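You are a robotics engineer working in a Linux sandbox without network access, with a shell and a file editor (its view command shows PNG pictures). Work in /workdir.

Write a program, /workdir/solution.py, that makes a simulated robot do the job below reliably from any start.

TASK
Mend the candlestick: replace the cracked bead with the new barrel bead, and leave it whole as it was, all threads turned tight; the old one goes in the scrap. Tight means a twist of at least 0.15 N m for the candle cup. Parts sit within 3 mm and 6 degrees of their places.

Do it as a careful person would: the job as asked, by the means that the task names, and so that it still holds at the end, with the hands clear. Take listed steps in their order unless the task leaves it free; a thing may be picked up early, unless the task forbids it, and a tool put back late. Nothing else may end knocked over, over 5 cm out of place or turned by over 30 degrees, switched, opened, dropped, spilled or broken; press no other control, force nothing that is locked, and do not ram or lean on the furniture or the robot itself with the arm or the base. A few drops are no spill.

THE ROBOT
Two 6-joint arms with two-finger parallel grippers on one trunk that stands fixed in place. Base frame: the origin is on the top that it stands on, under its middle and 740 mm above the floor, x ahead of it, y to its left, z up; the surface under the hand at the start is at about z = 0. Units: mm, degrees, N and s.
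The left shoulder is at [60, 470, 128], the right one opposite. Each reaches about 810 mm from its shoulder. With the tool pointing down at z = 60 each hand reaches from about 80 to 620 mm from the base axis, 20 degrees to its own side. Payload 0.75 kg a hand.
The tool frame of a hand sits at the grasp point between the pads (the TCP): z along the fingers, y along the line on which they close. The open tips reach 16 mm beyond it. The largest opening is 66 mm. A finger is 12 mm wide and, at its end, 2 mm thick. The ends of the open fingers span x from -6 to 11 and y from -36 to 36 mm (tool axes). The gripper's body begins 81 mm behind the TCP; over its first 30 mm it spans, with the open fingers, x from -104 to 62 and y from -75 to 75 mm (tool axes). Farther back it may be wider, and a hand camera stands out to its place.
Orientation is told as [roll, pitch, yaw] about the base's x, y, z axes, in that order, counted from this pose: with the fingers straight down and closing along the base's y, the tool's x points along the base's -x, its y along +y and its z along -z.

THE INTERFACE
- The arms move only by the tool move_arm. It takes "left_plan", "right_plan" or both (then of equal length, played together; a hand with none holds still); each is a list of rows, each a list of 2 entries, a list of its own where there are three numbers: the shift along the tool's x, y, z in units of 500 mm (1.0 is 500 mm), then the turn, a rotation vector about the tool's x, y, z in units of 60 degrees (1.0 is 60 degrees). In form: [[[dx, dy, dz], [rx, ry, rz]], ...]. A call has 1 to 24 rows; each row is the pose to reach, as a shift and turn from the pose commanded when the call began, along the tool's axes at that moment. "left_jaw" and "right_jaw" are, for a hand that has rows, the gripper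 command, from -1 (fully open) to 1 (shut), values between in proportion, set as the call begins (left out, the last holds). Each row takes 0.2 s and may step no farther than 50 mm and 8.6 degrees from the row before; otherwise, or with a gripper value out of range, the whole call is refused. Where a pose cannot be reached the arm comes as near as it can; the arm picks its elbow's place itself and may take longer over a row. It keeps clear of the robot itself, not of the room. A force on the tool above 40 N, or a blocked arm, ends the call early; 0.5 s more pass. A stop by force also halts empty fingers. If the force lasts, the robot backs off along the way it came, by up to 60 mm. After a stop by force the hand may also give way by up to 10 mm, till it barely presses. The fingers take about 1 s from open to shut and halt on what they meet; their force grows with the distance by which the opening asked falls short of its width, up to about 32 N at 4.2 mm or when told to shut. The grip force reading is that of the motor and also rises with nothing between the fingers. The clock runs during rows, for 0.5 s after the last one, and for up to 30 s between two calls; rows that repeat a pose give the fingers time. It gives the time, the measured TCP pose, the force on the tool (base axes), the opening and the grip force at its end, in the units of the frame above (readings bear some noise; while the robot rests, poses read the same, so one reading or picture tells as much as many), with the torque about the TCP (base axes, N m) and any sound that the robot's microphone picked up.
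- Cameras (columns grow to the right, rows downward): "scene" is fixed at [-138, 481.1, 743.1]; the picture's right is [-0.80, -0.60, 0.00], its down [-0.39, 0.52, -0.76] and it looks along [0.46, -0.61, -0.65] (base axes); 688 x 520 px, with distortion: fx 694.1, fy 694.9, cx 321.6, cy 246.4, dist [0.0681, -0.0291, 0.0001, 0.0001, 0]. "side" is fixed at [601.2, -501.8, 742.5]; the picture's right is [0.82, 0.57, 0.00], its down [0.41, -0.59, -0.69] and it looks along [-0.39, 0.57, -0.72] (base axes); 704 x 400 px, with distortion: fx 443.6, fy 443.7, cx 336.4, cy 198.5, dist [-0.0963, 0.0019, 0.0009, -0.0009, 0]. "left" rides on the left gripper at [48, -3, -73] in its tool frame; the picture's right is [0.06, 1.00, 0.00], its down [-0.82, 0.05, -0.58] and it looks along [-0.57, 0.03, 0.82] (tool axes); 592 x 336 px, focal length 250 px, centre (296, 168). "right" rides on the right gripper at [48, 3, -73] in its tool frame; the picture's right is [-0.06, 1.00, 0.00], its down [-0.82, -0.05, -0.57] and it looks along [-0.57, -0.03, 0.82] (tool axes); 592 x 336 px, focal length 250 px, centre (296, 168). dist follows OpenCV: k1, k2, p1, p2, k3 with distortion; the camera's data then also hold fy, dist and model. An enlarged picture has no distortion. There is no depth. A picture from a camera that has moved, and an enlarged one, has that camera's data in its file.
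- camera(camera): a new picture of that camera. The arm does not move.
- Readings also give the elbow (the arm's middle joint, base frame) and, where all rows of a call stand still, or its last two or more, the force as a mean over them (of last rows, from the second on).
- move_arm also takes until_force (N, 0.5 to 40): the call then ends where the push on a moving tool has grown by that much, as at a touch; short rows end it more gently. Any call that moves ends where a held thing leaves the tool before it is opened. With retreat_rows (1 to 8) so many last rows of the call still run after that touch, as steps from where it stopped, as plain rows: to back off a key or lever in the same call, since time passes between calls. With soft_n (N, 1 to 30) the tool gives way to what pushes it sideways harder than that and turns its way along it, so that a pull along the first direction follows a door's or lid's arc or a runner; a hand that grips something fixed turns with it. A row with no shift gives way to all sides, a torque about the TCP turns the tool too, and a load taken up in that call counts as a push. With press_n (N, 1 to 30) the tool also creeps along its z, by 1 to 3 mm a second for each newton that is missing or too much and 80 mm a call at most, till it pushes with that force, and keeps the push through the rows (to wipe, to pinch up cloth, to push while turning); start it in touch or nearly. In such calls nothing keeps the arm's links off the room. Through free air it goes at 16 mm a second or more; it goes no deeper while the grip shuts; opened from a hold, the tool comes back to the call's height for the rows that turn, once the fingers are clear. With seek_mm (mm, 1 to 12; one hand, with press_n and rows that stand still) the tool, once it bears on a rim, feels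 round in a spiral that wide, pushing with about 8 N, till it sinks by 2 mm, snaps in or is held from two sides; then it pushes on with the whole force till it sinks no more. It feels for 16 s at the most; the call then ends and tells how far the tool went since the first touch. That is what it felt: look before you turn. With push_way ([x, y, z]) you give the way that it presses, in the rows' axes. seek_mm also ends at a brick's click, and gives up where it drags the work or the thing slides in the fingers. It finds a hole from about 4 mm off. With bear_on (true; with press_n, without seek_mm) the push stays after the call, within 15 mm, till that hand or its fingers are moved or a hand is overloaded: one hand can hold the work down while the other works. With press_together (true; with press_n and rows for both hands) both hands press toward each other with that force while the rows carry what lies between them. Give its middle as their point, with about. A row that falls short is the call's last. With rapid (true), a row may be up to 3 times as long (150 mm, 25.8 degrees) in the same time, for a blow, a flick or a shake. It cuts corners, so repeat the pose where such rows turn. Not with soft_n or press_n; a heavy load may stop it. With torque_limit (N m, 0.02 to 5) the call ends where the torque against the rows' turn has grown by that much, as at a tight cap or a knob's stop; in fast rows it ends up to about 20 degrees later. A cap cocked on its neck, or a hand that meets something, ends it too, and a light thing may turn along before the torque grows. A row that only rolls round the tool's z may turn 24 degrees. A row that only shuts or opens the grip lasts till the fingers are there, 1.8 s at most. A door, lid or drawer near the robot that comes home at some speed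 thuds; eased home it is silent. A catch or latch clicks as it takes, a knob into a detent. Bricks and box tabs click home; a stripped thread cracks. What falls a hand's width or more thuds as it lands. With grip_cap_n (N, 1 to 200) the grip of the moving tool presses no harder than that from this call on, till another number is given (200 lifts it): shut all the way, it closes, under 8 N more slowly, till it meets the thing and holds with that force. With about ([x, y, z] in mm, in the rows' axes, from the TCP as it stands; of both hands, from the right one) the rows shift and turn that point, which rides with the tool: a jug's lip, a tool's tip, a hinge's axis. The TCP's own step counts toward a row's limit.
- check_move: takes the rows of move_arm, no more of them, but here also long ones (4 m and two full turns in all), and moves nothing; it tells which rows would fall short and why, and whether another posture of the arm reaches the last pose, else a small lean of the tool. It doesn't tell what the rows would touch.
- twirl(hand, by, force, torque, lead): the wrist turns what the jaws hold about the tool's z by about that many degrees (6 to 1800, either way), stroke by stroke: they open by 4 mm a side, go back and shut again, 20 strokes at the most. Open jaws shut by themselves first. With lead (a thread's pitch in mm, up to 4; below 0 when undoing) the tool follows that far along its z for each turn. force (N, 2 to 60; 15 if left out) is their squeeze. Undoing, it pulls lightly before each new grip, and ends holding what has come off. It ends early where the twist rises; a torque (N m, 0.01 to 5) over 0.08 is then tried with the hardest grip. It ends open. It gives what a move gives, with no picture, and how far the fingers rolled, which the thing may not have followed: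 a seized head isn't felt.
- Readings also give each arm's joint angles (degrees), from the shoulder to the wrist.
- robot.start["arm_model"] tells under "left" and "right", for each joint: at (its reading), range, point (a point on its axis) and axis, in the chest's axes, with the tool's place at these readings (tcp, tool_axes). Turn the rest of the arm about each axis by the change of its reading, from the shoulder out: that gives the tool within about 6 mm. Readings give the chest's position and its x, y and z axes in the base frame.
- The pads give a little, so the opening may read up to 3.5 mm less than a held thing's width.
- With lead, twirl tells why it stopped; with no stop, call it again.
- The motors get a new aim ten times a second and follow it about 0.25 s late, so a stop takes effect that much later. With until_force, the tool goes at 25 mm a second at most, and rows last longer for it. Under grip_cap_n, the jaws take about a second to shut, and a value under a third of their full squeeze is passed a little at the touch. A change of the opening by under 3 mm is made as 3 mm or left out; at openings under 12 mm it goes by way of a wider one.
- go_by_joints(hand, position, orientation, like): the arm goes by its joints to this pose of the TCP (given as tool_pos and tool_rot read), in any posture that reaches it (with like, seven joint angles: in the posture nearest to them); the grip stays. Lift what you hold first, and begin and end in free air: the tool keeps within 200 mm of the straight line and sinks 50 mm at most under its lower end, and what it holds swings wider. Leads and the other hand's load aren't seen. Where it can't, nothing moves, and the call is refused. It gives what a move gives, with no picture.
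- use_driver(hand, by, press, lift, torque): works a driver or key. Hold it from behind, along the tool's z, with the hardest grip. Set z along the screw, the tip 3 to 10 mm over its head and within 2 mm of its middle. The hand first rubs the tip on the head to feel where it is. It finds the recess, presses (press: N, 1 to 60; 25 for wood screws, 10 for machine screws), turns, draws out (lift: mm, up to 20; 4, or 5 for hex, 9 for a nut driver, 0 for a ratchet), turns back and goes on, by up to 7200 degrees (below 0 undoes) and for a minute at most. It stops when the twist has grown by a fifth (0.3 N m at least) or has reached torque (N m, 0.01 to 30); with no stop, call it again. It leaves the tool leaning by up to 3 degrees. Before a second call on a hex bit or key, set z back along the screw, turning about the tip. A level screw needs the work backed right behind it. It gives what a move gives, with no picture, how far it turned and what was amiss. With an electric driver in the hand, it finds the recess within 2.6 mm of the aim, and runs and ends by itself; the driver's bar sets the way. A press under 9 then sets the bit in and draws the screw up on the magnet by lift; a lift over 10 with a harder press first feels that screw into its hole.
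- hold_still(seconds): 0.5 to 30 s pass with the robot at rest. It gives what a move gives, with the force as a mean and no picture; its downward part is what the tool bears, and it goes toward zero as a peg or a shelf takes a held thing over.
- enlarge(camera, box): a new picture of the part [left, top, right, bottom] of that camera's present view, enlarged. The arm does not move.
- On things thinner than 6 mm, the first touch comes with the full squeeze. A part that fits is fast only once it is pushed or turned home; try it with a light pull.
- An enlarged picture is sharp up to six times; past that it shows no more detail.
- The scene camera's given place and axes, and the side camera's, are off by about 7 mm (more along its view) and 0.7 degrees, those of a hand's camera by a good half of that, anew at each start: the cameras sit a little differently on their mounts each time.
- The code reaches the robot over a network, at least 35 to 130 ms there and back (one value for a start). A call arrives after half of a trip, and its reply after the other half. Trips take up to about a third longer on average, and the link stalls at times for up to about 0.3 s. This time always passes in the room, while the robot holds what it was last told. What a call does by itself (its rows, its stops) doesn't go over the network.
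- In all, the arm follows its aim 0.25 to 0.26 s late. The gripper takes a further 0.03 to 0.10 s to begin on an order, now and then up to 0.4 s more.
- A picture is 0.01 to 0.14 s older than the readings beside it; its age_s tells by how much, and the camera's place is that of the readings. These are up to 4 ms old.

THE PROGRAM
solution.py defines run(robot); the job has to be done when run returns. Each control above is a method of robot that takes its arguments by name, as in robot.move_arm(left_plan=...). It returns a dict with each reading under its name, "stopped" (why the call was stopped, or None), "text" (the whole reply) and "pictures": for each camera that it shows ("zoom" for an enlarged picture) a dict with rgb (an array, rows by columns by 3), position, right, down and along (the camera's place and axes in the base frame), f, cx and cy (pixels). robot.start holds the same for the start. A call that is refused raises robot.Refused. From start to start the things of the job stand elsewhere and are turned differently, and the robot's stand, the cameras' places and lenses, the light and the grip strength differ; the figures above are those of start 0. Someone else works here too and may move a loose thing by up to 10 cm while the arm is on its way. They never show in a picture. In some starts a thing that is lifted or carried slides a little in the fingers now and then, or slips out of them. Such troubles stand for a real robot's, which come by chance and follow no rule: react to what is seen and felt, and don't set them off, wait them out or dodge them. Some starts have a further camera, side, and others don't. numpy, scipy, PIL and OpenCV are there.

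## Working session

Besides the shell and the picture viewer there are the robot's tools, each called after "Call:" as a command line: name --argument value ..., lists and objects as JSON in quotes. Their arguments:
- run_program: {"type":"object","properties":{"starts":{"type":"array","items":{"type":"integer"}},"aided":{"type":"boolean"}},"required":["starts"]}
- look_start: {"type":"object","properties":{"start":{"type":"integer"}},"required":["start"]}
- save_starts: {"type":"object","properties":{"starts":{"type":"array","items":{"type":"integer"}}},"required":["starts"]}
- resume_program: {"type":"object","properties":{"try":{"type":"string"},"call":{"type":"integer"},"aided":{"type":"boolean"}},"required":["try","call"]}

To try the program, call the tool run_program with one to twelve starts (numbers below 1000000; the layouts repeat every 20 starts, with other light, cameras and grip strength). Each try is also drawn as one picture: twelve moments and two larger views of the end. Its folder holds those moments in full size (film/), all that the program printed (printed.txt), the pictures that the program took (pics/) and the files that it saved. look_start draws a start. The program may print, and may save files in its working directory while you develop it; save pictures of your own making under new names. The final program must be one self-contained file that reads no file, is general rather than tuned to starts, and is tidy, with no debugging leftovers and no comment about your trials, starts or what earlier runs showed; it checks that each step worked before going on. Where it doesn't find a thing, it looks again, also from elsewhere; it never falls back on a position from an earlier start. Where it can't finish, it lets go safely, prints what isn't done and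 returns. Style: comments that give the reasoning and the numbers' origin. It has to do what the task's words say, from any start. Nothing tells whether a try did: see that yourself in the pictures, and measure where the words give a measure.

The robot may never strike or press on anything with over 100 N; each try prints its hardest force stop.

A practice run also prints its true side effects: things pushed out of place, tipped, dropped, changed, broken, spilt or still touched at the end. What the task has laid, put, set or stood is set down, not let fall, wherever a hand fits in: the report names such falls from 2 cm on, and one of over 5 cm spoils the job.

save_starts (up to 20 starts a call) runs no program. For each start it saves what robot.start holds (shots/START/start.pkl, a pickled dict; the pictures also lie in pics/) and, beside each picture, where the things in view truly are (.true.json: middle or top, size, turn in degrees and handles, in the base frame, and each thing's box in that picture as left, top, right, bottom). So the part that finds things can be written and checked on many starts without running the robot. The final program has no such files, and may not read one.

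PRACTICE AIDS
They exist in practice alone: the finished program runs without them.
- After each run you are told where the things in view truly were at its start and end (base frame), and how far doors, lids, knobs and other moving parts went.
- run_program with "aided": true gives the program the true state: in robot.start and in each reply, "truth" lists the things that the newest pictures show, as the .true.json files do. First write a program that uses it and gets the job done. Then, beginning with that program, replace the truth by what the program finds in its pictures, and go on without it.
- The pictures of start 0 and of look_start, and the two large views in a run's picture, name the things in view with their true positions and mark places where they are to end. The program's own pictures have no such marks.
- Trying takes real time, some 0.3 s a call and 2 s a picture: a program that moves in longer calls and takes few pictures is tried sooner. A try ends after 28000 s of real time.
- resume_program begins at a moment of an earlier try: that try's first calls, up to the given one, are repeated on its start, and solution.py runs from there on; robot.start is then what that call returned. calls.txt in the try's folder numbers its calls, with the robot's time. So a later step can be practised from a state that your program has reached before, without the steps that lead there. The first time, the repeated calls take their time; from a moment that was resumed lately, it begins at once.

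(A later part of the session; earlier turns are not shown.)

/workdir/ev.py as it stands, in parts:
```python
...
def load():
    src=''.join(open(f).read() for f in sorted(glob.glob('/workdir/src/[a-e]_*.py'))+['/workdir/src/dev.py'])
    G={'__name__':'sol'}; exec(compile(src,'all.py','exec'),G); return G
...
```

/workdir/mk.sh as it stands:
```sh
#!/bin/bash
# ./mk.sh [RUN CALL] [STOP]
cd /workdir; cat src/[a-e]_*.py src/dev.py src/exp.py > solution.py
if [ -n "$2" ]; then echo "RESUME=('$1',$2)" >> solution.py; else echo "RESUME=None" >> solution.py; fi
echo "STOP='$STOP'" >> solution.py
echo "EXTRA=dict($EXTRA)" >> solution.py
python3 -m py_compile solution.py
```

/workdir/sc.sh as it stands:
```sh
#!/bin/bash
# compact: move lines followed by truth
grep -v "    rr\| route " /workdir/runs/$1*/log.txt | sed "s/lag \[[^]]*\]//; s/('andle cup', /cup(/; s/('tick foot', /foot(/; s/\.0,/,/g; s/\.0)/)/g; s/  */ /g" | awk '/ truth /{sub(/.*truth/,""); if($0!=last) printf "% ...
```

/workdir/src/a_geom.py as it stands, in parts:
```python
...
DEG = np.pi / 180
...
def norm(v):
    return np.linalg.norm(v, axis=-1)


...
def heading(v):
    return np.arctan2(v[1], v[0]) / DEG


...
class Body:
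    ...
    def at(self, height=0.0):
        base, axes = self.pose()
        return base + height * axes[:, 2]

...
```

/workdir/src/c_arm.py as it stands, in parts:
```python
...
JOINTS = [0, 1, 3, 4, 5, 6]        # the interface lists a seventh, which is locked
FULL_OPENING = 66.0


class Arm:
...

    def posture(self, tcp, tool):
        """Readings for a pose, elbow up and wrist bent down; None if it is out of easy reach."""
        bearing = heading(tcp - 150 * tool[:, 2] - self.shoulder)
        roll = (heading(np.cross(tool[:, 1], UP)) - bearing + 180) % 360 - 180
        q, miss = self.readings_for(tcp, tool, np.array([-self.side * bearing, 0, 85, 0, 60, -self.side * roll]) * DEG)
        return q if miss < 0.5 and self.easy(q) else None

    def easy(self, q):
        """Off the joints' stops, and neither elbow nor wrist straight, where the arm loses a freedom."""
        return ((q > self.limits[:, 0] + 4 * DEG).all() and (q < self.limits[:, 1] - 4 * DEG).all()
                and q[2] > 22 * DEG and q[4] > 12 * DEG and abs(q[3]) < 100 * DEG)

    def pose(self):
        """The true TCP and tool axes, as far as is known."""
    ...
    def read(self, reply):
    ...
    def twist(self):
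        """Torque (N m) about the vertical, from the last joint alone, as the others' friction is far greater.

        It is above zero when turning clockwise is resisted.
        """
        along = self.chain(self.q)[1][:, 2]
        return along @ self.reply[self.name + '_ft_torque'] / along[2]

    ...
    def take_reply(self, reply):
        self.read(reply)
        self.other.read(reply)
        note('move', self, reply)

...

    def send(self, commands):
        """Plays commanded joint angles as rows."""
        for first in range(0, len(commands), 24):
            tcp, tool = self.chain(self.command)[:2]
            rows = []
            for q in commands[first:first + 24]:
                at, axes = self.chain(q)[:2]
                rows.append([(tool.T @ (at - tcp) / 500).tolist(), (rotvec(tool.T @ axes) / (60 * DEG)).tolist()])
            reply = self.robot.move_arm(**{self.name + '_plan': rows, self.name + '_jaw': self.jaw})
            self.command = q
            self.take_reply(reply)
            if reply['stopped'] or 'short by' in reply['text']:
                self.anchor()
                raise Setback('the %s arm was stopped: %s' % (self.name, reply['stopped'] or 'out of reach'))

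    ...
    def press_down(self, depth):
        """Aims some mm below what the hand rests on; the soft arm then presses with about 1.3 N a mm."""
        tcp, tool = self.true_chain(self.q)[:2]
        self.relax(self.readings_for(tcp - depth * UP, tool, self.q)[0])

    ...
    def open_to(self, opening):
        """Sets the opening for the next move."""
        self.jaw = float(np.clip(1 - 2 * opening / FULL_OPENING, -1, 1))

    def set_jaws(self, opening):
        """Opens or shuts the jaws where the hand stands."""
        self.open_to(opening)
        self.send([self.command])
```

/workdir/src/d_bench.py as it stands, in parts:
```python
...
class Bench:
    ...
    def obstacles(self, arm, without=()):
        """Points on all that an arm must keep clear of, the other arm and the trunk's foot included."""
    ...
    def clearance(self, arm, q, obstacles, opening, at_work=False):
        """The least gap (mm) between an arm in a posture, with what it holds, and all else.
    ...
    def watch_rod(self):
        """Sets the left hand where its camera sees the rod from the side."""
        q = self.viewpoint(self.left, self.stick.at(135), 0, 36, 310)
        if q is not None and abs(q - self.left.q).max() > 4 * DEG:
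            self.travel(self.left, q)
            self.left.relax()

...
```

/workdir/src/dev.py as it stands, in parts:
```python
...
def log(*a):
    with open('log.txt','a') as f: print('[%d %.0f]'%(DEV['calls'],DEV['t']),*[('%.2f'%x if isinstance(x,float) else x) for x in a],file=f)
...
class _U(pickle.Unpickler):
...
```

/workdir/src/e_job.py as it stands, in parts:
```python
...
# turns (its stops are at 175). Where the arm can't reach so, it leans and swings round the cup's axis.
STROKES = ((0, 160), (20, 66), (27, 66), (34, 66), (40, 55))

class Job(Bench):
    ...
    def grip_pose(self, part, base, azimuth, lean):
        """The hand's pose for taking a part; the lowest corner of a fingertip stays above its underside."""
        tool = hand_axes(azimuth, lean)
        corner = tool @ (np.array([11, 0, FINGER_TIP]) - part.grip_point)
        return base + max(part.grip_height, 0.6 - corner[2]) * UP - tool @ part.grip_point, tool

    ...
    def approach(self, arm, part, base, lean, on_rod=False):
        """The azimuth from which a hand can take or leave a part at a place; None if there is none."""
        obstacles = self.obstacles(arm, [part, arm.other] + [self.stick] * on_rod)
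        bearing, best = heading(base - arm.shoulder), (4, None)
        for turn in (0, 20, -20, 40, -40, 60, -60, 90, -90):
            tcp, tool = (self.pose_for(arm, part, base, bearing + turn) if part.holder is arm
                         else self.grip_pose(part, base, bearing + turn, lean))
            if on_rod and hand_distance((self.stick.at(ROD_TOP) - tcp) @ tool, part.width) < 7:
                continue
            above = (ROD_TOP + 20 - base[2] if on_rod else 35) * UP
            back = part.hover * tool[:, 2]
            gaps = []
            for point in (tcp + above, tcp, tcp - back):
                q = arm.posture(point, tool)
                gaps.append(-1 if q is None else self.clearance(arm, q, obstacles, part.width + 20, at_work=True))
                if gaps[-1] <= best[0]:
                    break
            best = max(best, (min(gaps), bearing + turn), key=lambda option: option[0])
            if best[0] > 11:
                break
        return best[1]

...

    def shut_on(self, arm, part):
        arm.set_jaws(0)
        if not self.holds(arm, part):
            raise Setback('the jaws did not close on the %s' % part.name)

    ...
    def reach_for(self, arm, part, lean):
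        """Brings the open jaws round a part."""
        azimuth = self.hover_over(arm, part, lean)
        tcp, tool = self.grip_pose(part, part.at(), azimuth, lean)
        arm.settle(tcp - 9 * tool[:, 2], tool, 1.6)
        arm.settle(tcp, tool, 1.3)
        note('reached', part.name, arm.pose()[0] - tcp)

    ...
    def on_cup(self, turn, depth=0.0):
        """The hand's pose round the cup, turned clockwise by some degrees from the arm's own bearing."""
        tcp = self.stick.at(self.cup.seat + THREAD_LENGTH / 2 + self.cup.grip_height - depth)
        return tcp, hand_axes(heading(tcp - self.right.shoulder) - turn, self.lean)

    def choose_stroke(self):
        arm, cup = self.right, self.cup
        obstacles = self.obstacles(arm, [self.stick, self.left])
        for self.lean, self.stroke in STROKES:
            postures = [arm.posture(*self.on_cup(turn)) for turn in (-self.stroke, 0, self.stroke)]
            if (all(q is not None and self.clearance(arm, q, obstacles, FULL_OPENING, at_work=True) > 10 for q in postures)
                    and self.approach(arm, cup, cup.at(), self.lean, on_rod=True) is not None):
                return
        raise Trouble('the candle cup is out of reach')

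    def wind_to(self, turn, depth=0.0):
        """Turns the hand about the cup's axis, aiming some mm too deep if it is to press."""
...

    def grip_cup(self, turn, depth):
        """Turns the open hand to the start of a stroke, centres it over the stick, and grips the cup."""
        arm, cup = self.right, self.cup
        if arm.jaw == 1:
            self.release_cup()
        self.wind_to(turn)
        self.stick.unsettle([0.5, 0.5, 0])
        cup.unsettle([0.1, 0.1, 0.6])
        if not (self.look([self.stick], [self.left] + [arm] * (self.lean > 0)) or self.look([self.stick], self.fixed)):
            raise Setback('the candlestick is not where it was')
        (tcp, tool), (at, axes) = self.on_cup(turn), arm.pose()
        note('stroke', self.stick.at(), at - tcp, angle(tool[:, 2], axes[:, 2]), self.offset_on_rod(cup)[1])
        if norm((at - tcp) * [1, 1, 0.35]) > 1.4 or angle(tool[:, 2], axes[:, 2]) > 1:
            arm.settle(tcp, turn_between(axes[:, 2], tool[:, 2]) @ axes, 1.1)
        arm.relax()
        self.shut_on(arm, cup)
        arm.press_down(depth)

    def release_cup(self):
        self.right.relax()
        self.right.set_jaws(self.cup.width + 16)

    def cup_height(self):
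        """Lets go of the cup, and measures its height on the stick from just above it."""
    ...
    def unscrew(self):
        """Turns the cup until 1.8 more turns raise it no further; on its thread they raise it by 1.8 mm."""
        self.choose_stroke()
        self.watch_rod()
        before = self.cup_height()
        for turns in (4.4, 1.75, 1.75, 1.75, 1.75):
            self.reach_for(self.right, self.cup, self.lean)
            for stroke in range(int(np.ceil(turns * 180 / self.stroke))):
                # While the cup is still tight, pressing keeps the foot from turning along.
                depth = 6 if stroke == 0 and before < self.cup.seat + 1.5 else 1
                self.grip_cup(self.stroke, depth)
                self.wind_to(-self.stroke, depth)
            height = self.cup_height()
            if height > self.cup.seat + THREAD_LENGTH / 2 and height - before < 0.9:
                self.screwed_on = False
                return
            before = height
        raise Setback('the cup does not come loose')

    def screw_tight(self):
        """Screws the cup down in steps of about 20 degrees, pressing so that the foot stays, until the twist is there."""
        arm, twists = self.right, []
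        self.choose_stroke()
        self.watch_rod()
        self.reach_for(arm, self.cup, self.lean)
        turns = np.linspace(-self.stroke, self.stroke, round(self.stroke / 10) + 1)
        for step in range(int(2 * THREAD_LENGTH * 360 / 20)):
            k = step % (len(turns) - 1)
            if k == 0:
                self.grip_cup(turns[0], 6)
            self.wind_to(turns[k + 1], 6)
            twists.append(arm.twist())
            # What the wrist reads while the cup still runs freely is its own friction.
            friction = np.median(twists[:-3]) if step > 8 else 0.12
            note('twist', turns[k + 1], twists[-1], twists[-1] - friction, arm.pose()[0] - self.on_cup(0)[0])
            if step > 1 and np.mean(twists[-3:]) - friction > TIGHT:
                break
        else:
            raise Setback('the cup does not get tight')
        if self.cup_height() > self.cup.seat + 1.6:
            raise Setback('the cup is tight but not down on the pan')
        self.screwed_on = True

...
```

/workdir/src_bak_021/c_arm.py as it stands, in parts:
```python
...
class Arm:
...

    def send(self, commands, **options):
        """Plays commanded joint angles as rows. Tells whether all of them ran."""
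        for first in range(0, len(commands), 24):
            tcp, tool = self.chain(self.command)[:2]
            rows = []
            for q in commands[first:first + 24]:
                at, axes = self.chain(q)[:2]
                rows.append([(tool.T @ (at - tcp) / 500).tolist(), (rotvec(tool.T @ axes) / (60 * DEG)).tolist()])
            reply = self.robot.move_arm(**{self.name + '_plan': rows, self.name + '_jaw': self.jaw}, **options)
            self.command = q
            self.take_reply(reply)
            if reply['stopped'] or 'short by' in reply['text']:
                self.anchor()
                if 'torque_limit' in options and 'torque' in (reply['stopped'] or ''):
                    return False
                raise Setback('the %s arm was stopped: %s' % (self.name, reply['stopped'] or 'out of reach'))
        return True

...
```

```bash
cd /workdir && grep "    mv r\|  rr r" runs/022_start1/log.txt | sed -n '/^\[34 /,$p' | sed 's/F \[[^]]*\]//; s/  */ /g' | cut -c1-200 | awk 'NR<28 || (NR>66 && NR<90) || NR>100'; head -c 1200 runs/022_start1/calls.txt | tail -c 600; tail -5 runs/022_start1/calls.txt | cut -c1-300
```

```text
[34 64] mv r [343.7 -1.7 222.7] lean 19.7 Tz -0.02 w 52.10 lag [-0.0 1.4 1.3 -0.1 -0.2 -0.1] 
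[35 64] rr r [-0.2 -0.0 -0.5]
[36 64] rr r [-0.1 -0.1 0.1]
[37 67] mv r [347.4 0.4 212.2] lean 20.2 Tz 0.14 w 52.10 lag [ 0.1 0.3 0.7 -0.0 0.1 -0.8] 
[38 68] mv r [346.8 1.8 209.7] lean 20.1 Tz 0.05 w 52.10 lag [-0.1 0.3 0.8 -0.1 -0.1 -0.2] 
[39 70] mv r [348.1 4.6 202.0] lean 20.3 Tz -0.09 w 52.10 lag [-0.1 0.2 0.9 -0.0 -0.2 0.4] 
[40 71] mv r [348.1 4.2 199.7] lean 20.1 Tz -0.13 w 52.10 lag [-0.1 0.1 1.2 -0.2 -0.4 0.5] 
[41 74] mv r [348.5 2.9 200.1] lean 19.9 Tz 0.06 w 52.10 lag [-0.2 0.3 1.6 0.1 -0.2 -0.2] 
[43 74] rr r [-0.9 0.3 -0.9]
[44 77] mv r [349.4 5.7 201.0] lean 19.9 Tz -0.03 w 52.10 lag [-0.2 0.4 1.5 0.2 -0.2 0.3] 
[45 78] mv r [349.5 7.1 199.6] lean 19.7 Tz 0.04 w 52.10 lag [-0.0 1.4 0.6 0.3 -0.0 -0.1] 
[46 79] mv r [349.4 6.4 195.5] lean 19.4 Tz 0.06 w 28.30 lag [-0.1 1.4 1.4 0.5 -0.3 -0.1] 
[47 80] mv r [349.7 6.5 195.3] lean 19.7 Tz 0.09 w 28.30 lag [ 0.0 0.7 0.5 -0.0 0.1 -0.4] 
[48 85] mv r [352.2 4.7 195.9] lean 19.8 Tz -0.10 w 28.30 lag [-0.0 0.1 1.9 -0.5 -0.7 0.6] 
[49 86] mv r [352.4 4.8 196.0] lean 20.1 Tz -0.06 w 28.30 lag [-0.1 0.8 1.5 0.0 -0.4 -0.0] 
[50 87] mv r [352.0 4.5 195.9] lean 20.1 Tz 0.02 w 44.80 lag [-0.1 0.7 1.6 0.1 -0.4 -0.1] 
[51 92] mv r [349.5 5.5 201.3] lean 19.8 Tz 0.08 w 47.20 lag [-0.2 0.3 1.7 0.4 -0.3 -0.6] 
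[53 92] rr r [-0.2 0.0 -0.5]
[54 94] mv r [350.4 7.3 202.0] lean 20.0 Tz -0.08 w 47.20 lag [ 0.2 0.3 1.6 0.3 -0.4 0.6] 
[55 95] mv r [350.8 6.9 205.5] lean 20.1 Tz -0.04 w 47.20 lag [-0.0 1.1 0.3 0.1 0.4 -0.1] 
[56 96] mv r [351.2 7.1 205.6] lean 20.2 Tz 0.13 w 28.30 lag [-0.0 1.2 0.1 0.0 0.5 -0.1] 
[57 97] mv r [351.1 6.9 205.6] lean 20.2 Tz 0.05 w 28.30 lag [ 0.0 0.9 1.1 0.2 -0.1 -0.1] 
[58 103] mv r [352.7 4.7 205.8] lean 20.3 Tz -0.14 w 28.00 lag [-0.1 -0.5 2.1 -0.1 -0.8 0.4] 
[59 104] mv r [352.7 4.7 205.9] lean 20.3 Tz -0.01 w 28.00 lag [ 0.0 0.9 1.2 -0.1 -0.2 -0.1] 
[60 105] mv r [352.7 4.7 205.9] lean 20.3 Tz -0.04 w 47.90 lag [ 0.0 0.9 1.2 -0.1 -0.2 -0.1] 
[61 110] mv r [350.5 6.2 201.2] lean 19.8 Tz 0.08 w 47.90 lag [-0.2 -0.1 2.5 0.5 -0.9 -0.3] 
[63 110] rr r [-0.6 0.0 -0.3]
[107 191] mv r [371.4 6.7 197.1] lean 20.0 Tz -0.03 w 47.60 lag [ 0.1 0.4 2.0 0.2 -0.7 0.2] 
[108 192] mv r [371.7 7.2 194.1] lean 20.0 Tz -0.09 w 28.00 lag [ 0.1 0.3 2.7 0.2 -1.3 0.3] 
[109 193] mv r [371.8 7.4 194.2] lean 20.1 Tz -0.04 w 28.00 lag [ 0.1 0.9 1.0 0.0 -0.1 -0.1] 
[110 198] mv r [371.1 6.7 195.1] lean 19.8 Tz -0.21 w 28.00 lag [ 0.2 -0.2 3.7 -0.5 -1.7 0.3] 
[111 199] mv r [371.2 6.8 195.1] lean 19.7 Tz -0.02 w 28.00 lag [ 0.1 0.8 1.3 -0.3 -0.3 0.2] 
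[112 204] mv r [371.2 6.8 190.9] lean 19.5 Tz -0.05 w 40.90 lag [ 0.1 1.1 1.7 -0.2 -0.4 0.3] 
[113 210] mv r [370.6 5.9 200.7] lean 19.7 Tz 0.11 w 47.90 lag [-0.3 -0.2 2.8 0.6 -0.9 -0.2] 
[115 210] rr r [ 0.0 -0.2 -0.2]
[116 212] mv r [372.1 6.5 202.7] lean 19.8 Tz -0.06 w 47.90 lag [-0.3 -0.1 2.4 0.5 -0.6 0.6] 
[117 213] mv r [371.9 6.5 199.5] lean 19.7 Tz 0.03 w 47.90 lag [-0.0 0.5 2.5 0.3 -0.9 0.1] 
[118 214] mv r [372.6 7.6 194.5] lean 19.9 Tz 0.12 w 28.00 lag [ 0.0 0.3 4.0 0.3 -2.0 0.3] 
[119 215] mv r [372.5 7.3 194.3] lean 20.0 Tz -0.02 w 27.60 lag [-0.0 0.3 2.3 0.3 -0.8 0.3] 
[120 220] mv r [373.4 6.6 194.8] lean 19.5 Tz -0.06 w 27.60 lag [ 0.1 0.5 2.4 -0.5 -0.8 0.3] 
[121 221] mv r [373.7 6.9 194.9] lean 19.4 Tz 0.17 w 27.60 lag [-0.0 1.0 0.9 -0.1 -0.1 0.3] 
[122 222] mv r [373.6 6.5 198.2] lean 19.3 Tz 0.05 w 47.60 lag [ 0.0 1.0 0.2 -0.2 0.4 0.4] 
[123 227] mv r [371.9 7.7 201.8] lean 20.3 Tz 0.07 w 47.60 lag [-0.1 0.4 1.5 0.1 -0.4 -0.2] 
[125 227] rr r [-0.1 -0.2 0.3]
[126 229] mv r [373.1 7.2 204.2] lean 20.3 Tz 0.02 w 47.60 lag [0.0 1.2 0.2 0.1 0.4 0.3] 
[127 230] mv r [373.3 8.2 203.9] lean 20.4 Tz 0.04 w 28.00 lag [ 0.1 1.3 0.1 0.1 0.2 -0.1] 
[128 231] mv r [373.7 8.6 204.3] lean 20.5 Tz 0.05 w 28.00 lag [ 0.0 1.4 0.1 0.1 0.3 -0.1] 
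[129 236] mv r [380.3 4.2 204.3] lean 20.2 Tz -0.17 w 28.00 lag [-0.5 -0.4 2.3 -0.4 -1.3 0.5] 
[130 237] mv r [381.0 5.1 204.5] lean 20.3 Tz -0.06 w 28.00 lag [-0.0 1.2 0.6 -0.0 -0.1 0.4] 
[131 238] mv r [381.0 5.0 204.4] lean 20.3 Tz 0.08 w 47.90 lag [-0.0 1.1 0.8 -0.0 -0.2 0.3] 
[148 267] mv r [377.5 7.7 201.1] lean 20.1 Tz 0.04 w 47.20 lag [-0.0 0.3 1.9 0.0 -0.5 -0.3] 
[150 269] mv r [377.5 7.8 201.1] lean 20.1 Tz 0.06 w 47.20 lag [-0.0 0.0 2.5 0.1 -0.8 -0.2] 
[152 270] mv r [377.5 7.9 201.1] lean 20.1 Tz 0.08 w 47.20 lag [-0.0 0.1 2.3 0.1 -0.7 -0.2] 
[154 279] mv r [ 196.9 -308.0 282.8] lean 7.7 Tz -0.11 w 47.20 lag [ 0.4 -0.8 2.4 -0.0 -0.9 0.7] 
4 64.2 s move_arm
35 64.3 s enlarge
36 65.0 s enlarge
37 66.8 s move_arm
38 68.3 s move_arm
39 69.9 s move_arm
40 71.2 s move_arm
41 74.2 s move_arm
42 74.4 s enlarge
43 74.5 s enlarge
44 76.6 s move_arm
45 77.5 s move_arm
46 78.7 s move_arm
47 79.5 s move_arm
48 84.8 s move_arm
49 85.7 s move_arm
50 86.8 s move_arm
51 92.1 s move_arm
52 92.3 s enlarge
53 92.4 s enlarge
54 94.1 s move_arm
55 95.0 s move_arm
56 96.2 s move_arm
57 97.1 s move_arm
58 102.7 s move_arm
59 103.5 s move_arm
60 104.8 s move_arm
61 110.0 s move_arm
62 110.2 s enlarge
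63 110.3 s enlarge
64 112.1 s move_arm
65 113.0 s mo150 268.6 s move_arm
151 269.5 s move_arm
152 270.3 s move_arm
153 273.6 s move_arm
154 278.7 s move_arm
```

```bash
cd /workdir && cat > t1.py <<'E'
from ev import *
globals().update(G)
for run in ('022_start1','021_start0'):
    job,_,d=_U(open('runs/%s/ck/31.pkl'%run,'rb')).load()
    cup=job.cup; base=job.stick.at(170)
    for arm in job.arms:
        b=heading(base-arm.shoulder)
        print(run,arm.name,norm((base-arm.shoulder)[:2]),b)
        for lean in (0,10,20,27,34,40,48):
            r=[]
            for t in (0,-40,40,-50,50,-60,60,-70,70):
                tcp,tool=job.grip_pose(cup,base,b+t,lean); q=arm.posture(tcp,tool)
                r.append('%3d/%2d'%(q[2]/DEG,q[4]/DEG) if q is not None else '  -   ')
            print(lean,*r)
E
python3 t1.py
```

```text
022_start1 left 547.3862778600117 -58.02711369084589
0   -      -      -      -      -      -      -      -      -   
10  46/89  40/94  40/94  37/96  37/96  33/100  33/100  27/104  27/104
20  63/71  56/79  56/80  52/84  52/84  46/89  46/89  39/96  39/96
27  73/59  64/71  64/71  59/77  59/77  53/84  53/84  45/91  45/91
34  81/48  72/64  72/64  66/71  66/71  59/79  59/79  50/88  50/88
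40  88/38  77/58  77/59  71/67  71/67  64/76  64/76  54/86  54/86
48  96/25  84/53  84/53  77/63  77/63  69/73  69/73  59/84  59/84
022_start1 right 557.0091347394032 58.64292843123444
0   -      -      -      -      -      -      -      -      -   
10  40/90  34/96  34/96  30/99  30/99  24/103  23/103   -      -   
20  60/71  52/80  52/80  47/85  47/85  41/91  41/91  32/98  32/98
27  70/59  61/72  61/72  55/78  55/78  49/85  49/85  40/93  39/93
34  79/48  68/64  68/64  63/72  62/72  55/80  55/80  45/89  45/89
40  85/38  74/59  74/59  68/67  68/67  60/77  60/77  50/86  50/87
48  93/25  81/53  81/53  74/63  74/63  65/73  65/74  55/84  54/84
021_start0 left 563.2965525739539 -64.72731356541621
0   -      -      -      -      -      -      -      -      -   
10  34/94  25/101  25/101   -      -      -      -      -      -   
20  56/74  47/83  47/83  42/88  42/88  35/95  35/95  22/103  22/103
27  67/62  57/74  57/74  51/80  51/80  44/88  44/88  33/97  33/97
34  76/50  65/66  65/66  59/74  59/74  51/82  51/82  40/92  40/92
40  83/40  71/61  71/61  65/69  65/69  56/79  56/79  45/89  45/89
48  91/27  78/55  78/55  71/65  71/65  62/75  62/75  50/86  50/86
021_start0 right 493.22022687145136 60.81807588991799
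0  54/97  54/97  54/97  54/97  54/97  54/97  54/97  54/97  54/97
10  68/82  65/85  65/85  63/87  63/87  61/89  61/89  59/92  59/92
20  80/67  75/74  75/75  72/78  72/78  68/83  68/83  64/87  64/88
27  88/56  81/67  81/68  77/73  77/73  73/79  73/79  68/85  68/85
34  95/46  87/61  86/62  82/68  82/69  77/75  77/76  71/83  71/84
40 100/36  91/57  91/58  86/65  86/66  80/74  80/74  74/82  73/83
48 107/24  97/53  97/53  91/62  91/63  85/72  84/73  77/82  77/82
```

```bash
cd /workdir && for r in 020_start4 021_start9 019_start4; do echo $r; ls runs/$r | tr '\n' ' '; ./sc.sh $r | sed -n '/screw the candle cup tight/,$p' | grep -v " fit " | tail -42 | cut -c1-190 | grep "twist\|running\|cup(" | tail -22; done; cat runs/021_start9/printed.txt | tail -5
```

```text
020_start4
calls.txt ck dbg film film.png fits log.txt pics printed.txt solution.py [352 510] mv r [ 294.0 -143.1 205.6] lean 0.2 F [2.6, 2.8, 5.1] Tz 0.06 w 28.90  [cup(305, -140, 189, -169), foot(305, -140, 88, -90)]
[354 516] running 0.08
[368 526] mv r [ 296.1 -142.0 203.9] lean 0.1 F [1.6, 2.7, 7.1] Tz -0.10 w 28.50  [cup(305, -140, 188, -126), foot(305, -140, 88, -90)]
[370 530] running 0.03
[382 539] mv r [ 295.9 -141.6 202.0] lean 0.3 F [1, 2.5, 1.9] Tz 0.08 w 28.10  [cup(305, -139, 188, 13), foot(305, -139, 88, -91)]
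[385 543] twist 59.76 -0.03 [cup(305, -139, 188, 6), foot(305, -139, 88, -91)]
[387 544] twist 67.19 0.17 [cup(305, -139, 188, -2), foot(305, -139, 88, -91)]
[389 546] twist 75.41 0.18 [cup(305, -139, 188, -10), foot(305, -139, 88, -91)]
[391 547] twist 83.28 0.23 [cup(305, -140, 188, -18), foot(305, -140, 88, -91)]
[393 549] twist 91.20 0.27 [cup(305, -140, 188, -26), foot(305, -140, 88, -92)]
[395 550] twist 99.26 0.27
021_start9
calls.txt ck dbg film film.png fits log.txt pics printed.txt solution.py [364 551] running 0.08
[371 562] running 0.05
[381 576] twist 69.81 -0.06
[382 577] twist 76.93 0.20
[383 579] twist 84.94 0.24
[384 580] twist 92.81 0.30
[385 582] twist 101.01 0.29
019_start4
calls.txt ck dbg film film.png fits log.txt pics printed.txt solution.py [320 499] running 0.05
[327 510] running 0.06
[337 524] running 0.09
[346 537] twist 92.52 0.01
[347 539] twist 100.15 0.20
[348 540] twist 108.06 0.23
[349 541] twist 115.94 0.27
[350 543] twist 124.02 0.29
setback 317 put on the new bead : the rod is out of reach
done 592.6 28
```

```bash
cd /workdir && python3 - <<'E'
s=open('src/e_job.py').read()
s=s.replace("STROKES = ((0, 160), (20, 66), (27, 66), (34, 66), (40, 55))","STROKES = ((0, 160), (25, 60), (34, 60), (42, 50))\nLIGHT_GRIP = 12.0      # N: turns the running cup; the full 32 N would rock the stick on its foot")
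s=s.replace("postures = [arm.posture(*self.on_cup(turn)) for turn in (-self.stroke, 0, self.stroke)]","postures = [arm.posture(*self.on_cup(turn), elbow=50) for turn in (-self.stroke, 0, self.stroke)]")
s=s.replace("                q = arm.posture(point, tool)\n","                q = arm.posture(point, tool, elbow=40 if on_rod else 22)\n")
s=s.replace('''    def shut_on(self, arm, part):
        arm.set_jaws(0)''','''    def shut_on(self, arm, part, squeeze=FULL_GRIP):
        arm.set_jaws(0, squeeze)''')
s=s.replace("def grip_cup(self, turn, depth):","def grip_cup(self, turn, depth, squeeze):")
s=s.replace('''        self.shut_on(arm, cup)
        arm.press_down(depth)''','''        self.shut_on(arm, cup, squeeze)
        arm.press_down(depth)''')
s=s.replace('''                depth = 6 if stroke == 0 and before < self.cup.seat + 1.5 else 1
                self.grip_cup(self.stroke, depth)
                self.wind_to(-self.stroke, depth)''','''                self.grip_cup(self.stroke, 6, FULL_GRIP if stroke == 0 else LIGHT_GRIP)
                self.wind_to(-self.stroke, 6)''')
s=s.replace("self.grip_cup(turns[0], 6)","self.grip_cup(turns[0], 6, LIGHT_GRIP)")
open('src/e_job.py','w').write(s)
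s=open('src/c_arm.py').read()
s=s.replace("FULL_OPENING = 66.0\n","FULL_OPENING = 66.0\nFULL_GRIP = 200.0                  # the cap on the grip's force that lifts any cap\n")
s=s.replace('''    def posture(self, tcp, tool):
        """Readings for a pose, elbow up and wrist bent down; None if it is out of easy reach."""''','''    def posture(self, tcp, tool, elbow=22):
        """Readings for a pose, elbow up and wrist bent down; None if it is out of easy reach.

        The straighter the elbow, the less exactly the hand follows, so fine work asks for more bend.
        """''')
s=s.replace("return q if miss < 0.5 and self.easy(q) else None","return q if miss < 0.5 and self.easy(q) and q[2] > elbow * DEG else None")
s=s.replace("    def send(self, commands):","    def send(self, commands, **options):")
s=s.replace("self.name + '_jaw': self.jaw})","self.name + '_jaw': self.jaw}, **options)")
s=s.replace('''    def set_jaws(self, opening):
        """Opens or shuts the jaws where the hand stands."""
        self.open_to(opening)
        self.send([self.command])''','''    def set_jaws(self, opening, squeeze=FULL_GRIP):
        """Opens or shuts the jaws where the hand stands."""
        self.open_to(opening)
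        self.send([self.command], grip_cap_n=squeeze)''')
open('src/c_arm.py','w').write(s)
open('src/exp.py','w').write('''
def few(job):
    arm=job.right
    job.choose_stroke(); log('lean',job.lean,job.stroke); job.watch_rod(); job.cup_height(); job.reach_for(arm,job.cup,job.lean)
    for k in range(4):
        job.grip_cup(job.stroke,6,FULL_GRIP if k==0 else LIGHT_GRIP); job.wind_to(-job.stroke,6)
    job.release_cup()
    turns=np.linspace(-60,60,7)
    for step in range(30):
        k=step%6
        if k==0: job.grip_cup(-60,6,LIGHT_GRIP)
        job.wind_to(turns[k+1],6)
        a=arm.twist(); r=job.robot.hold_still(seconds=0.6); arm.take_reply(r)
        log('twist',turns[k+1],float(a),float(arm.twist()),r['right_gripper_force'],arm.pose()[0]-job.on_cup(0)[0])
        if step>=20: job.robot.camera(camera='left')
    job.cup_height()
''')
E
cat > t2.py <<'E'
from ev import *
globals().update(G)
for run in ('022_start1','021_start0'):
    job,_,d=_U(open('runs/%s/ck/31.pkl'%run,'rb')).load()
    job.choose_stroke(); print(job.lean,job.stroke)
    for p in job.parts[:-1]:
        print(p.name,[(l,job.approach(job.right,p,p.at(),l,True) is not None) for l in (0,15,25,29,33,36,40,43)])
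E
python3 t2.py; EXTRA="exp='few',show=['cup','foot']" ./mk.sh 022_start1 31
```

```text
34 60
candle cup [(0, False), (15, True), (25, True), (29, True), (33, True), (36, True), (40, True), (43, True)]
drip pan [(0, False), (15, True), (25, True), (29, True), (33, True), (36, True), (40, True), (43, True)]
purple bead [(0, False), (15, True), (25, True), (29, True), (33, True), (36, True), (40, True), (43, True)]
orange bead [(0, False), (15, True), (25, True), (29, True), (33, True), (36, True), (40, True), (43, True)]
spacer [(0, False), (15, True), (25, True), (29, True), (33, True), (36, True), (40, True), (43, True)]
cracked bead [(0, False), (15, False), (25, True), (29, True), (33, True), (36, True), (40, True), (43, True)]
25 60
candle cup [(0, True), (15, True), (25, True), (29, True), (33, True), (36, True), (40, True), (43, True)]
drip pan [(0, True), (15, True), (25, True), (29, True), (33, True), (36, True), (40, True), (43, True)]
purple bead [(0, True), (15, True), (25, True), (29, True), (33, True), (36, True), (40, True), (43, True)]
orange bead [(0, True), (15, True), (25, True), (29, True), (33, True), (36, True), (40, True), (43, True)]
spacer [(0, True), (15, True), (25, True), (29, True), (33, True), (36, True), (40, True), (43, True)]
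cracked bead [(0, False), (15, False), (25, True), (29, True), (33, True), (36, True), (40, True), (43, True)]
```

```bash
cd /workdir && cat > t2.py <<'E'
from ev import *
globals().update(G)
for run in ('021_start0','021_start9','019_start4'):
    job,_,d=_U(open(sorted(glob.glob('runs/%s/ck/3?.pkl'%run))[0],'rb')).load()
    arm=job.right; job.lean=0
    ob=job.obstacles(arm,[job.stick,job.left])
    for t in (-160,-80,0,80,160):
        q=arm.posture(*job.on_cup(t)); print(t,q if q is None else (q/DEG,job.clearance(arm,q,ob,66,True)),job.free_to)
E
python3 t2.py
```

```text
-160 None 431.0
-80 (array([ 58.8,  28.0,  54.3,   3.7,  97.5, -81.1]), np.float64(154.23084691280155)) 431.0
0 (array([58.8, 28.1, 54.3,  3.8, 97.6, -1.1]), np.float64(145.68206626301117)) 431.0
80 (array([58.8, 28.1, 54.3,  3.8, 97.6, 78.9]), np.float64(118.85509679331267)) 431.0
160 None 431.0
-160 None 435.0
-80 (array([ 56.1,  17.4,  71.4,   3.3,  90.1, -79.7]), np.float64(154.29892967813555)) 435.0
0 (array([56.1, 17.4, 71.4,  3.3, 90.2,  0.3]), np.float64(143.02076833484625)) 435.0
80 (array([56.1, 17.4, 71.4,  3.4, 90.1, 80.3]), np.float64(120.44015414587483)) 435.0
160 None 435.0
-160 None 427.0
-80 (array([ 53.8,   8.8,  83.4,   0.7,  85.5, -79.9]), np.float64(149.62185491438476)) 427.0
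0 (array([53.8,  8.8, 83.4,  0.8, 85.6,  0.1]), np.float64(135.47036790315144)) 427.0
80 (array([53.8,  8.8, 83.4,  0.8, 85.5, 80.0]), np.float64(117.61252544510643)) 427.0
160 None 427.0
```

Call:
resume_program --try "022_start1" --call 31 --aided true

```text
start 1: the program ran to its end; ended at 289 s after 163 calls; force stops 0; side effects: none; picture: runs/023_start1/film.png
truly, at the start (base frame, mm): green ball bead middle [355.0, 10.0, 46.0], turned -90.0 degrees; brass spacer middle [355.0, 10.0, 68.0], turned -90.0 degrees; barrel bead middle [321.0, 133.0, 15.0], turned 75.0 degrees; brass spacer middle [355.0, 10.0, 110.0], turned -90.0 degrees; orange ball bead middle [355.0, 10.0, 129.0], turned -90.0 degrees; purple cone bead middle [355.0, 10.0, 153.0], turned -90.0 degrees; drip pan middle [355.0, 10.0, 170.0], turned -90.0 degrees; candle cup middle [355.0, 10.0, 188.0], turned -90.0 degrees; cracked bead middle [355.0, 10.0, 89.0], turned -90.0 degrees; scrap top [415.0, 210.0, 4.0], turned -90.0 degrees; candlestick foot middle [355.0, 10.0, 88.0], turned -90.0 degrees; scrap tray middle [415.0, 210.0, 11.0], turned -90.0 degrees; bead board middle [350.0, -205.0, 3.0], turned -90.0 degrees; leaflet middle [612.0, 22.0, 133.0], turned -90.0 degrees
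truly, at the end (base frame, mm): green ball bead middle [353.0, 15.0, 46.0], turned -95.0 degrees; brass spacer middle [353.0, 15.0, 68.0], turned -95.0 degrees; barrel bead middle [321.0, 133.0, 15.0], turned 75.0 degrees; brass spacer middle [353.0, 15.0, 110.0], turned -95.0 degrees; orange ball bead middle [353.0, 15.0, 129.0], turned -95.0 degrees; purple cone bead middle [353.0, 15.0, 153.0], turned -96.0 degrees; drip pan middle [352.0, 15.0, 170.0], turned -94.0 degrees; candle cup middle [353.0, 15.0, 188.0], turned -148.0 degrees; cracked bead middle [353.0, 15.0, 89.0], turned -95.0 degrees; scrap top [415.0, 210.0, 4.0], turned -90.0 degrees; candlestick foot middle [353.0, 15.0, 88.0], turned -95.0 degrees; scrap tray middle [415.0, 210.0, 11.0], turned -90.0 degrees; leaflet middle [612.0, 22.0, 133.0], turned -90.0 degrees; bead board middle [350.0, -205.0, 3.0], turned -90.0 degrees; oval stone middle [243.0, 552.0, 14.0], turned -112.0 degrees; square stone middle [303.0, 552.0, 13.0], turned -101.0 degrees
FAILED Setback('the candle cup is not where it was')
```

```bash
cd /workdir && ./sc.sh 023_start1 | grep -v " fit .* ok " | awk '/mv r/{last=$0; if($0~/cup\(/) print; next} /stroke|twist|fit|height/{print}' | cut -c1-200;  ./sc.sh 023_start1 | grep "mv r" | sed -n 8,42p | cut -c1-90
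```

```text
[34 63] mv r [340.0 -6.2 224.5] lean 34.4 F [-0.6, -0.4, 0.9] Tz 0.08 w 52.10  [cup(355, 10, 188, -90, 0), foot(355, 10, 88, -90, 0)]
[35 63] cup height 167.78
[42 72] stroke [350.0 5.6 0.0] [ 0.4 -1.0 -0.6] 0.10 167.87
[49 88] mv r [350.6 4.8 200.2] lean 33.8 F [-3.6, -9.3, -2.0] Tz 0.09 w 47.60  [cup(356, 10, 188, 31, 0), foot(356, 10, 88, -89, 0)]
[51 88] stroke [351.3 5.7 0.0] [-1.3 -0.7 -1.9] 0.26 168.00
[60 107] mv r [351.5 6.1 201.4] lean 34.1 F [-2.8, -8.5, -4.0] Tz 0.08 w 47.20  [cup(356, 10, 188, 162, 0), foot(356, 10, 88, -89, 0)]
[62 107] stroke [351.3 5.8 0.0] [ 0.3 0.7 -0.7] 0.37 168.35
[69 123] mv r [350.9 5.7 202.0] lean 34.1 F [-2.9, -9, -2.0] Tz 0.08 w 47.20  [cup(357, 10, 189, -76, 0), foot(357, 10, 88, -88, 0)]
[71 123] stroke [351.3 6.0 0.0] [-0.2 0.0 -0.2] 0.36 168.66
[78 137] mv r [351.0 5.7 201.6] lean 33.9 F [-7.5, -6.7, -2.8] Tz 0.09 w 47.20  [cup(357, 10, 189, 43, 0), foot(357, 10, 88, -88, 0)]
[80 137] stroke [351.9 5.8 0.0] [-0.8 -0.2 -0.9] 0.22 167.55
[84 143] mv r [351.0 6.0 199.2] lean 34.3 F [3.2, 1.9, 3.5] Tz 0.03 w 28.30  [cup(357, 10, 189, 24, 0), foot(357, 10, 88, -88, 0)]
[85 144] twist -40.00 0.03 -0.01 9.70 [-0.9 0.2 -2.8]
[86 146] mv r [351.2 5.5 198.8] lean 34.3 F [2.4, 2.2, 1.5] Tz -0.02 w 28.30  [cup(357, 10, 189, 4, 0), foot(357, 10, 88, -88, 0)]
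[87 147] twist -20.00 -0.02 -0.01 9.70 [-0.7 -0.3 -3.1]
[88 149] mv r [351.6 5.8 198.5] lean 34.0 F [0.9, 0.6, 0.3] Tz 0.10 w 28.30  [cup(357, 11, 189, -16, 0), foot(357, 10, 88, -88, 0)]
[89 150] twist 0.00 0.10 0.07 9.50 [-0.5 -0.0 -3.6]
[90 152] mv r [351.5 5.5 198.2] lean 34.3 F [-3.2, -6.5, 0.2] Tz -0.03 w 28.30  [cup(357, 10, 189, -36, 0), foot(357, 10, 88, -88, 0)]
[91 153] twist 20.00 -0.03 0.02 10.50 [-0.4 -0.3 -3.9]
[92 155] mv r [352.3 5.7 198.0] lean 34.3 F [-3.4, -9.3, -0.5] Tz 0.03 w 28.30  [cup(357, 10, 189, -57, 0), foot(357, 10, 88, -88, 0)]
[93 156] twist 40.00 0.03 0.02 9.60 [ 0.4 -0.0 -4.0]
[94 158] mv r [352.9 6.1 198.1] lean 34.4 F [-3.8, -9.5, 0.3] Tz 0.03 w 28.30  [cup(357, 10, 189, -77, 0), foot(357, 10, 88, -88, 0)]
[95 159] twist 60.00 0.03 0.03 9.60 [ 0.9 0.3 -3.9]
[100 166] stroke [352.1 6.1 0.0] [ 1.6 0.5 -0.8] 0.10 167.29
[106 175] mv r [351.5 5.1 200.5] lean 34.3 F [4.7, 3.8, 4.0] Tz 0.07 w 28.30  [cup(357, 10, 189, -97, 0), foot(357, 10, 88, -88, 0)]
[107 176] twist -40.00 0.07 -0.01 9.80 [-0.7 -1.1 -1.5]
[108 178] mv r [351.4 4.7 200.0] lean 34.4 F [4.1, 1.5, 3.1] Tz 0.02 w 28.30  [cup(357, 10, 189, -117, 0), foot(357, 10, 88, -88, 0)]
[109 179] twist -20.00 0.02 -0.01 9.30 [-0.7 -1.4 -2.0]
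[110 181] mv r [351.0 4.8 199.7] lean 34.3 F [0.4, -1.2, 0.7] Tz -0.04 w 28.30  [cup(357, 10, 189, -136, 0), foot(357, 10, 88, -88, 0)]
[111 182] twist 0.00 -0.04 -0.00 9.90 [-1.1 -1.4 -2.3]
[112 184] mv r [351.5 5.1 199.1] lean 34.0 F [-5.2, -10.4, -0.7] Tz 0.07 w 28.30  [cup(357, 11, 189, -157, 0), foot(357, 11, 88, -88, 0)]
[113 185] twist 20.00 0.07 0.05 10.40 [-0.6 -0.9 -2.9]
[114 187] mv r [351.9 5.4 199.2] lean 34.4 F [-5.3, -9.6, 0.1] Tz 0.04 w 28.30  [cup(357, 11, 189, -177, 0), foot(357, 11, 88, -88, 0)]
[115 188] twist 40.00 0.04 0.04 10.00 [-0.2 -0.5 -2.8]
[116 190] mv r [352.6 6.2 199.3] lean 34.0 F [-3.2, -8.6, 0.2] Tz 0.09 w 28.30  [cup(357, 11, 188, 163, 0), foot(357, 11, 88, -88, 0)]
[117 191] twist 60.00 0.09 0.10 9.80 [ 0.5 0.2 -2.7]
[120 198] mv r [352.8 5.2 201.7] lean 33.8 F [-7.9, -7.2, -3.1] Tz -0.05 w 47.20  [cup(357, 11, 188, 164, 0), foot(357, 11, 88, -88, 0)]
[122 198] stroke [352.2 6.3 0.0] [ 1.4 -1.3 -0.0] 0.12 166.95
[128 207] mv r [351.6 5.4 199.9] lean 34.3 F [5.7, 5, 3.1] Tz 0.13 w 28.30  [cup(357, 11, 188, 144, 0), foot(357, 11, 88, -88, 0)]
[129 208] twist -40.00 0.13 0.07 9.80 [-0.6 -1.0 -2.1]
[130 210] mv r [351.8 5.1 199.2] lean 34.1 F [3.8, 1, 2.7] Tz -0.02 w 28.30  [cup(357, 11, 188, 124, 0), foot(357, 11, 88, -88, 0)]
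[131 211] twist -20.00 -0.02 -0.00 10.00 [-0.5 -1.3 -2.8]
[132 213] mv r [351.6 4.8 198.8] lean 34.4 F [2.8, 3.6, 2.1] Tz 0.02 w 28.30  [cup(357, 11, 188, 104, 0), foot(357, 11, 88, -88, 0)]
[133 214] twist 0.00 0.02 -0.01 9.80 [-0.6 -1.5 -3.2]
[134 216] mv r [351.8 5.0 198.8] lean 34.3 F [-3.6, -9.1, -0.4] Tz 0.04 w 28.30  [cup(357, 11, 188, 84, 0), foot(357, 11, 88, -88, 0)]
[135 217] twist 20.00 0.04 -0.04 9.30 [-0.4 -1.3 -3.2]
[136 219] mv r [352.3 5.6 198.6] lean 34.2 F [-3.1, -8.9, -0.2] Tz 0.01 w 28.30  [cup(357, 11, 188, 63, 0), foot(357, 11, 88, -88, 0)]
[137 220] twist 40.00 0.01 0.02 9.80 [ 0.0 -0.6 -3.4]
[138 222] mv r [353.1 6.1 198.9] lean 34.1 F [-2.6, -9.2, 0.2] Tz 0.05 w 28.30  [cup(357, 11, 188, 44, 0), foot(357, 11, 88, -88, 0)]
[139 223] twist 60.00 0.05 0.07 10.00 [ 0.9 -0.2 -3.0]
[144 230] stroke [352.4 6.4 0.0] [ 0.5 -0.2 0.9] 0.30 167.44
[148 236] mv r [352.0 5.9 205.0] lean 34.5 F [4.8, 3.1, 5.0] Tz -0.07 w 28.30  [cup(357, 11, 188, 23, 0), foot(357, 11, 88, -88, 0)]
[149 238] twist -40.00 -0.07 -0.05 9.40 [-0.4 -0.4 3.0]
[150 239] mv r [352.0 5.2 204.5] lean 34.8 F [4, 1.3, 6.1] Tz 0.04 w 28.30  [cup(357, 11, 188, 4, 0), foot(357, 11, 88, -88, 0)]
[151 240] twist -20.00 0.04 0.01 9.80 [-0.4 -1.2 2.4]
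[152 242] mv r [352.0 5.5 203.8] lean 34.7 F [3.2, 2, 3.2] Tz 0.04 w 28.30  [cup(357, 11, 188, -16, 0), foot(357, 11, 88, -88, 0)]
[153 243] twist 0.00 0.04 -0.02 9.80 [-0.4 -0.8 1.7]
[155 245] mv r [352.4 5.7 203.4] lean 34.9 F [-5.3, -9.9, 3.6] Tz 0.15 w 28.30  [cup(357, 11, 188, -36, 0), foot(357, 11, 88, -88, 0)]
[156 246] twist 20.00 0.15 0.12 10.20 [ 0.0 -0.6 1.4]
[158 248] mv r [353.0 5.7 203.4] lean 34.8 F [-3.6, -8.4, 3.1] Tz 0.15 w 28.30  [cup(357, 11, 188, -56, 0), foot(357, 11, 88, -88, 0)]
[159 250] twist 40.00 0.15 0.15 9.50 [ 0.6 -0.7 1.5]
[161 251] mv r [353.9 6.2 203.4] lean 34.7 F [-2.7, -8.1, 2.7] Tz 0.21 w 28.30  [cup(357, 11, 188, -76, 0), foot(357, 11, 88, -88, 0)]
[162 253] twist 60.00 0.21 0.16 9.70 [ 1.6 -0.1 1.4]
[168 260] stroke [352.6 6.6 0.0] [ 0.3 -0.9 0.1] 0.21 166.28
[172 266] mv r [352.3 5.3 203.1] lean 34.4 F [4, 2.1, 5.3] Tz 0.11 w 28.30  [cup(357, 11, 188, -95, 0), foot(357, 11, 88, -89, 0)]
[173 267] twist -40.00 0.11 0.08 9.40 [-0.2 -1.3 1.1]
[175 269] mv r [349.4 7.5 202.8] lean 34.4 F [1.3, 1.9, 4.1] Tz 0.02 w 28.30  [cup(354, 14, 188, -114, 0), foot(354, 14, 88, -93, 0)]
[176 270] twist -20.00 0.02 0.02 9.90 [-3.3 0.9 0.8]
[178 272] mv r [347.7 8.5 202.1] lean 34.6 F [2.3, 3.7, 2.5] Tz 0.21 w 28.30  [cup(353, 15, 188, -134, 0), foot(353, 15, 88, -95, 0)]
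[179 274] twist 0.00 0.21 0.15 9.60 [-5.0 1.9 0.1]
[181 275] mv r [348.5 9.8 201.6] lean 34.9 F [-3, -4.4, 1.3] Tz 0.21 w 29.00  [cup(353, 15, 188, -146, 0), foot(353, 15, 88, -95, 0)]
[182 277] twist 20.00 0.21 0.19 11.50 [-4.1 3.3 -0.4]
[185 280] twist 40.00 0.17 0.15 9.70 [-3.0 3.4 -1.8]
[187 282] mv r [347.8 10.4 199.4] lean 34.3 F [-3.5, -5.8, -0.8] Tz 0.15 w 29.00  [cup(353, 15, 188, -148, 0), foot(353, 15, 88, -95, 0)]
[188 283] twist 60.00 0.15 0.09 12.80 [-4.7 3.9 -2.6]
[194 289] fit [21] r BAD 136/191 14/45 s95 stick [350.2 8.1 0.0] 0.0 e[-3 -7 0] t0; e cup [351.7 7.4 153.0] 0.3 e[ -1 -7 -15] t0
[194 289] fit [22] r BAD 134/189 14/44 s34 stick [347.1 9.8 0.0] 0.0 e[-6 -5 0] t0; e cup [348.9 8.4 152.8] 0.2 e[ -4 -7 -15] t0
 job.cup_height()
 File "solution.py", line 1585, in cup_height
[45 76] mv r [350.7 5.2 201.6] lean 34.1 F [1.2, 6.6, 7.7] Tz 0.14 w 28.70 
[46 81] mv r [351.1 5.2 202.1] lean 34.8 F [-4.2, -3.4, 1.6] Tz -0.11 w 28.70 
[47 82] mv r [351.1 5.3 202.3] lean 34.8 F [4, 4.8, 2.8] Tz -0.06 w 28.70 
[48 83] mv r [350.4 5.6 201.8] lean 35.0 F [4.2, 4.8, 1.5] Tz -0.06 w 47.60 
[49 88] mv r [350.6 4.8 200.2] lean 33.8 F [-3.6, -9.3, -2.0] Tz 0.09 w 47.60  [cup(356, 1
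[52 90] mv r [349.9 5.4 200.5] lean 33.8 F [-4.2, -6.5, -2.0] Tz -0.05 w 47.60 
[53 91] mv r [351.0 6.2 200.8] lean 34.0 F [-3.2, -9, -2.9] Tz 0.05 w 47.60 
[54 92] mv r [351.4 7.7 202.0] lean 34.2 F [1.8, 4.4, 1.8] Tz 0.04 w 47.60 
[55 94] mv r [352.1 5.7 201.8] lean 34.1 F [0.9, 4.6, 5.7] Tz 0.13 w 29.00 
[56 95] mv r [352.2 5.7 201.7] lean 34.1 F [-0.9, 2.5, 5.9] Tz 0.15 w 29.00 
[57 100] mv r [349.8 8.2 201.7] lean 34.7 F [-6.5, -5.2, 1.6] Tz -0.15 w 28.30 
[58 101] mv r [349.9 8.3 201.9] lean 34.8 F [4.9, 3.1, 6.3] Tz -0.13 w 28.30 
[59 102] mv r [350.6 8.5 200.8] lean 34.9 F [7.3, 5.8, 2.9] Tz -0.11 w 47.20 
[60 107] mv r [351.5 6.1 201.4] lean 34.1 F [-2.8, -8.5, -4.0] Tz 0.08 w 47.20  [cup(356, 
[63 108] mv r [351.9 7.7 202.5] lean 34.3 F [1.9, 3.4, 1.8] Tz 0.03 w 47.20 
[64 111] mv r [352.5 5.9 202.7] lean 34.1 F [0.7, -0.6, 1.2] Tz 0.12 w 28.30 
[65 112] mv r [352.6 6.0 202.7] lean 34.5 F [0.9, 4.7, 6.7] Tz 0.19 w 28.30 
[66 116] mv r [350.7 6.8 202.5] lean 34.7 F [-6.2, -5.6, 2.7] Tz -0.07 w 28.30 
[67 117] mv r [350.8 6.9 202.7] lean 34.7 F [2.2, 1, 2.6] Tz -0.14 w 28.30 
[68 118] mv r [351.3 7.8 203.1] lean 34.9 F [3.1, 3.7, 2.1] Tz -0.11 w 47.20 
[69 123] mv r [350.9 5.7 202.0] lean 34.1 F [-2.9, -9, -2.0] Tz 0.08 w 47.20  [cup(357, 10
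[72 125] mv r [351.3 6.5 203.6] lean 34.2 F [2, 5.1, 1.4] Tz 0.08 w 47.20 
[73 128] mv r [352.0 5.7 203.4] lean 34.3 F [1.5, 2.1, 1.9] Tz 0.07 w 28.30 
[74 128] mv r [352.1 5.8 203.4] lean 34.5 F [2.3, 6.1, 7.0] Tz 0.16 w 28.30 
[75 134] mv r [351.2 6.5 203.1] lean 34.5 F [-6.5, -8.1, 2.7] Tz -0.16 w 28.30 
[76 134] mv r [351.1 6.5 203.3] lean 34.5 F [0.6, 0.6, -0.3] Tz 0.02 w 28.30 
[77 136] mv r [351.2 7.1 199.9] lean 34.6 F [6.1, 7.1, 2.2] Tz -0.05 w 47.20 
[78 137] mv r [351.0 5.7 201.6] lean 33.9 F [-7.5, -6.7, -2.8] Tz 0.09 w 47.20  [cup(357, 
[81 138] mv r [350.2 6.1 201.6] lean 34.0 F [-1.5, -2, -1.8] Tz -0.10 w 47.20 
[82 141] mv r [350.4 6.1 200.1] lean 34.0 F [-6.7, -4.7, -1.0] Tz 0.15 w 28.30 
[83 141] mv r [351.0 6.8 200.1] lean 34.2 F [5.3, 2.1, 8.1] Tz -0.21 w 28.30 
[84 143] mv r [351.0 6.0 199.2] lean 34.3 F [3.2, 1.9, 3.5] Tz 0.03 w 28.30  [cup(357, 10,
[85 144] mv r [351.0 6.0 199.2] lean 34.1 F [3.1, 0.9, 2.1] Tz -0.01 w 28.30 
[86 146] mv r [351.2 5.5 198.8] lean 34.3 F [2.4, 2.2, 1.5] Tz -0.02 w 28.30  [cup(357, 10
[87 147] mv r [351.2 5.5 198.9] lean 34.2 F [0.9, -0.1, 0.9] Tz -0.01 w 28.30 
```

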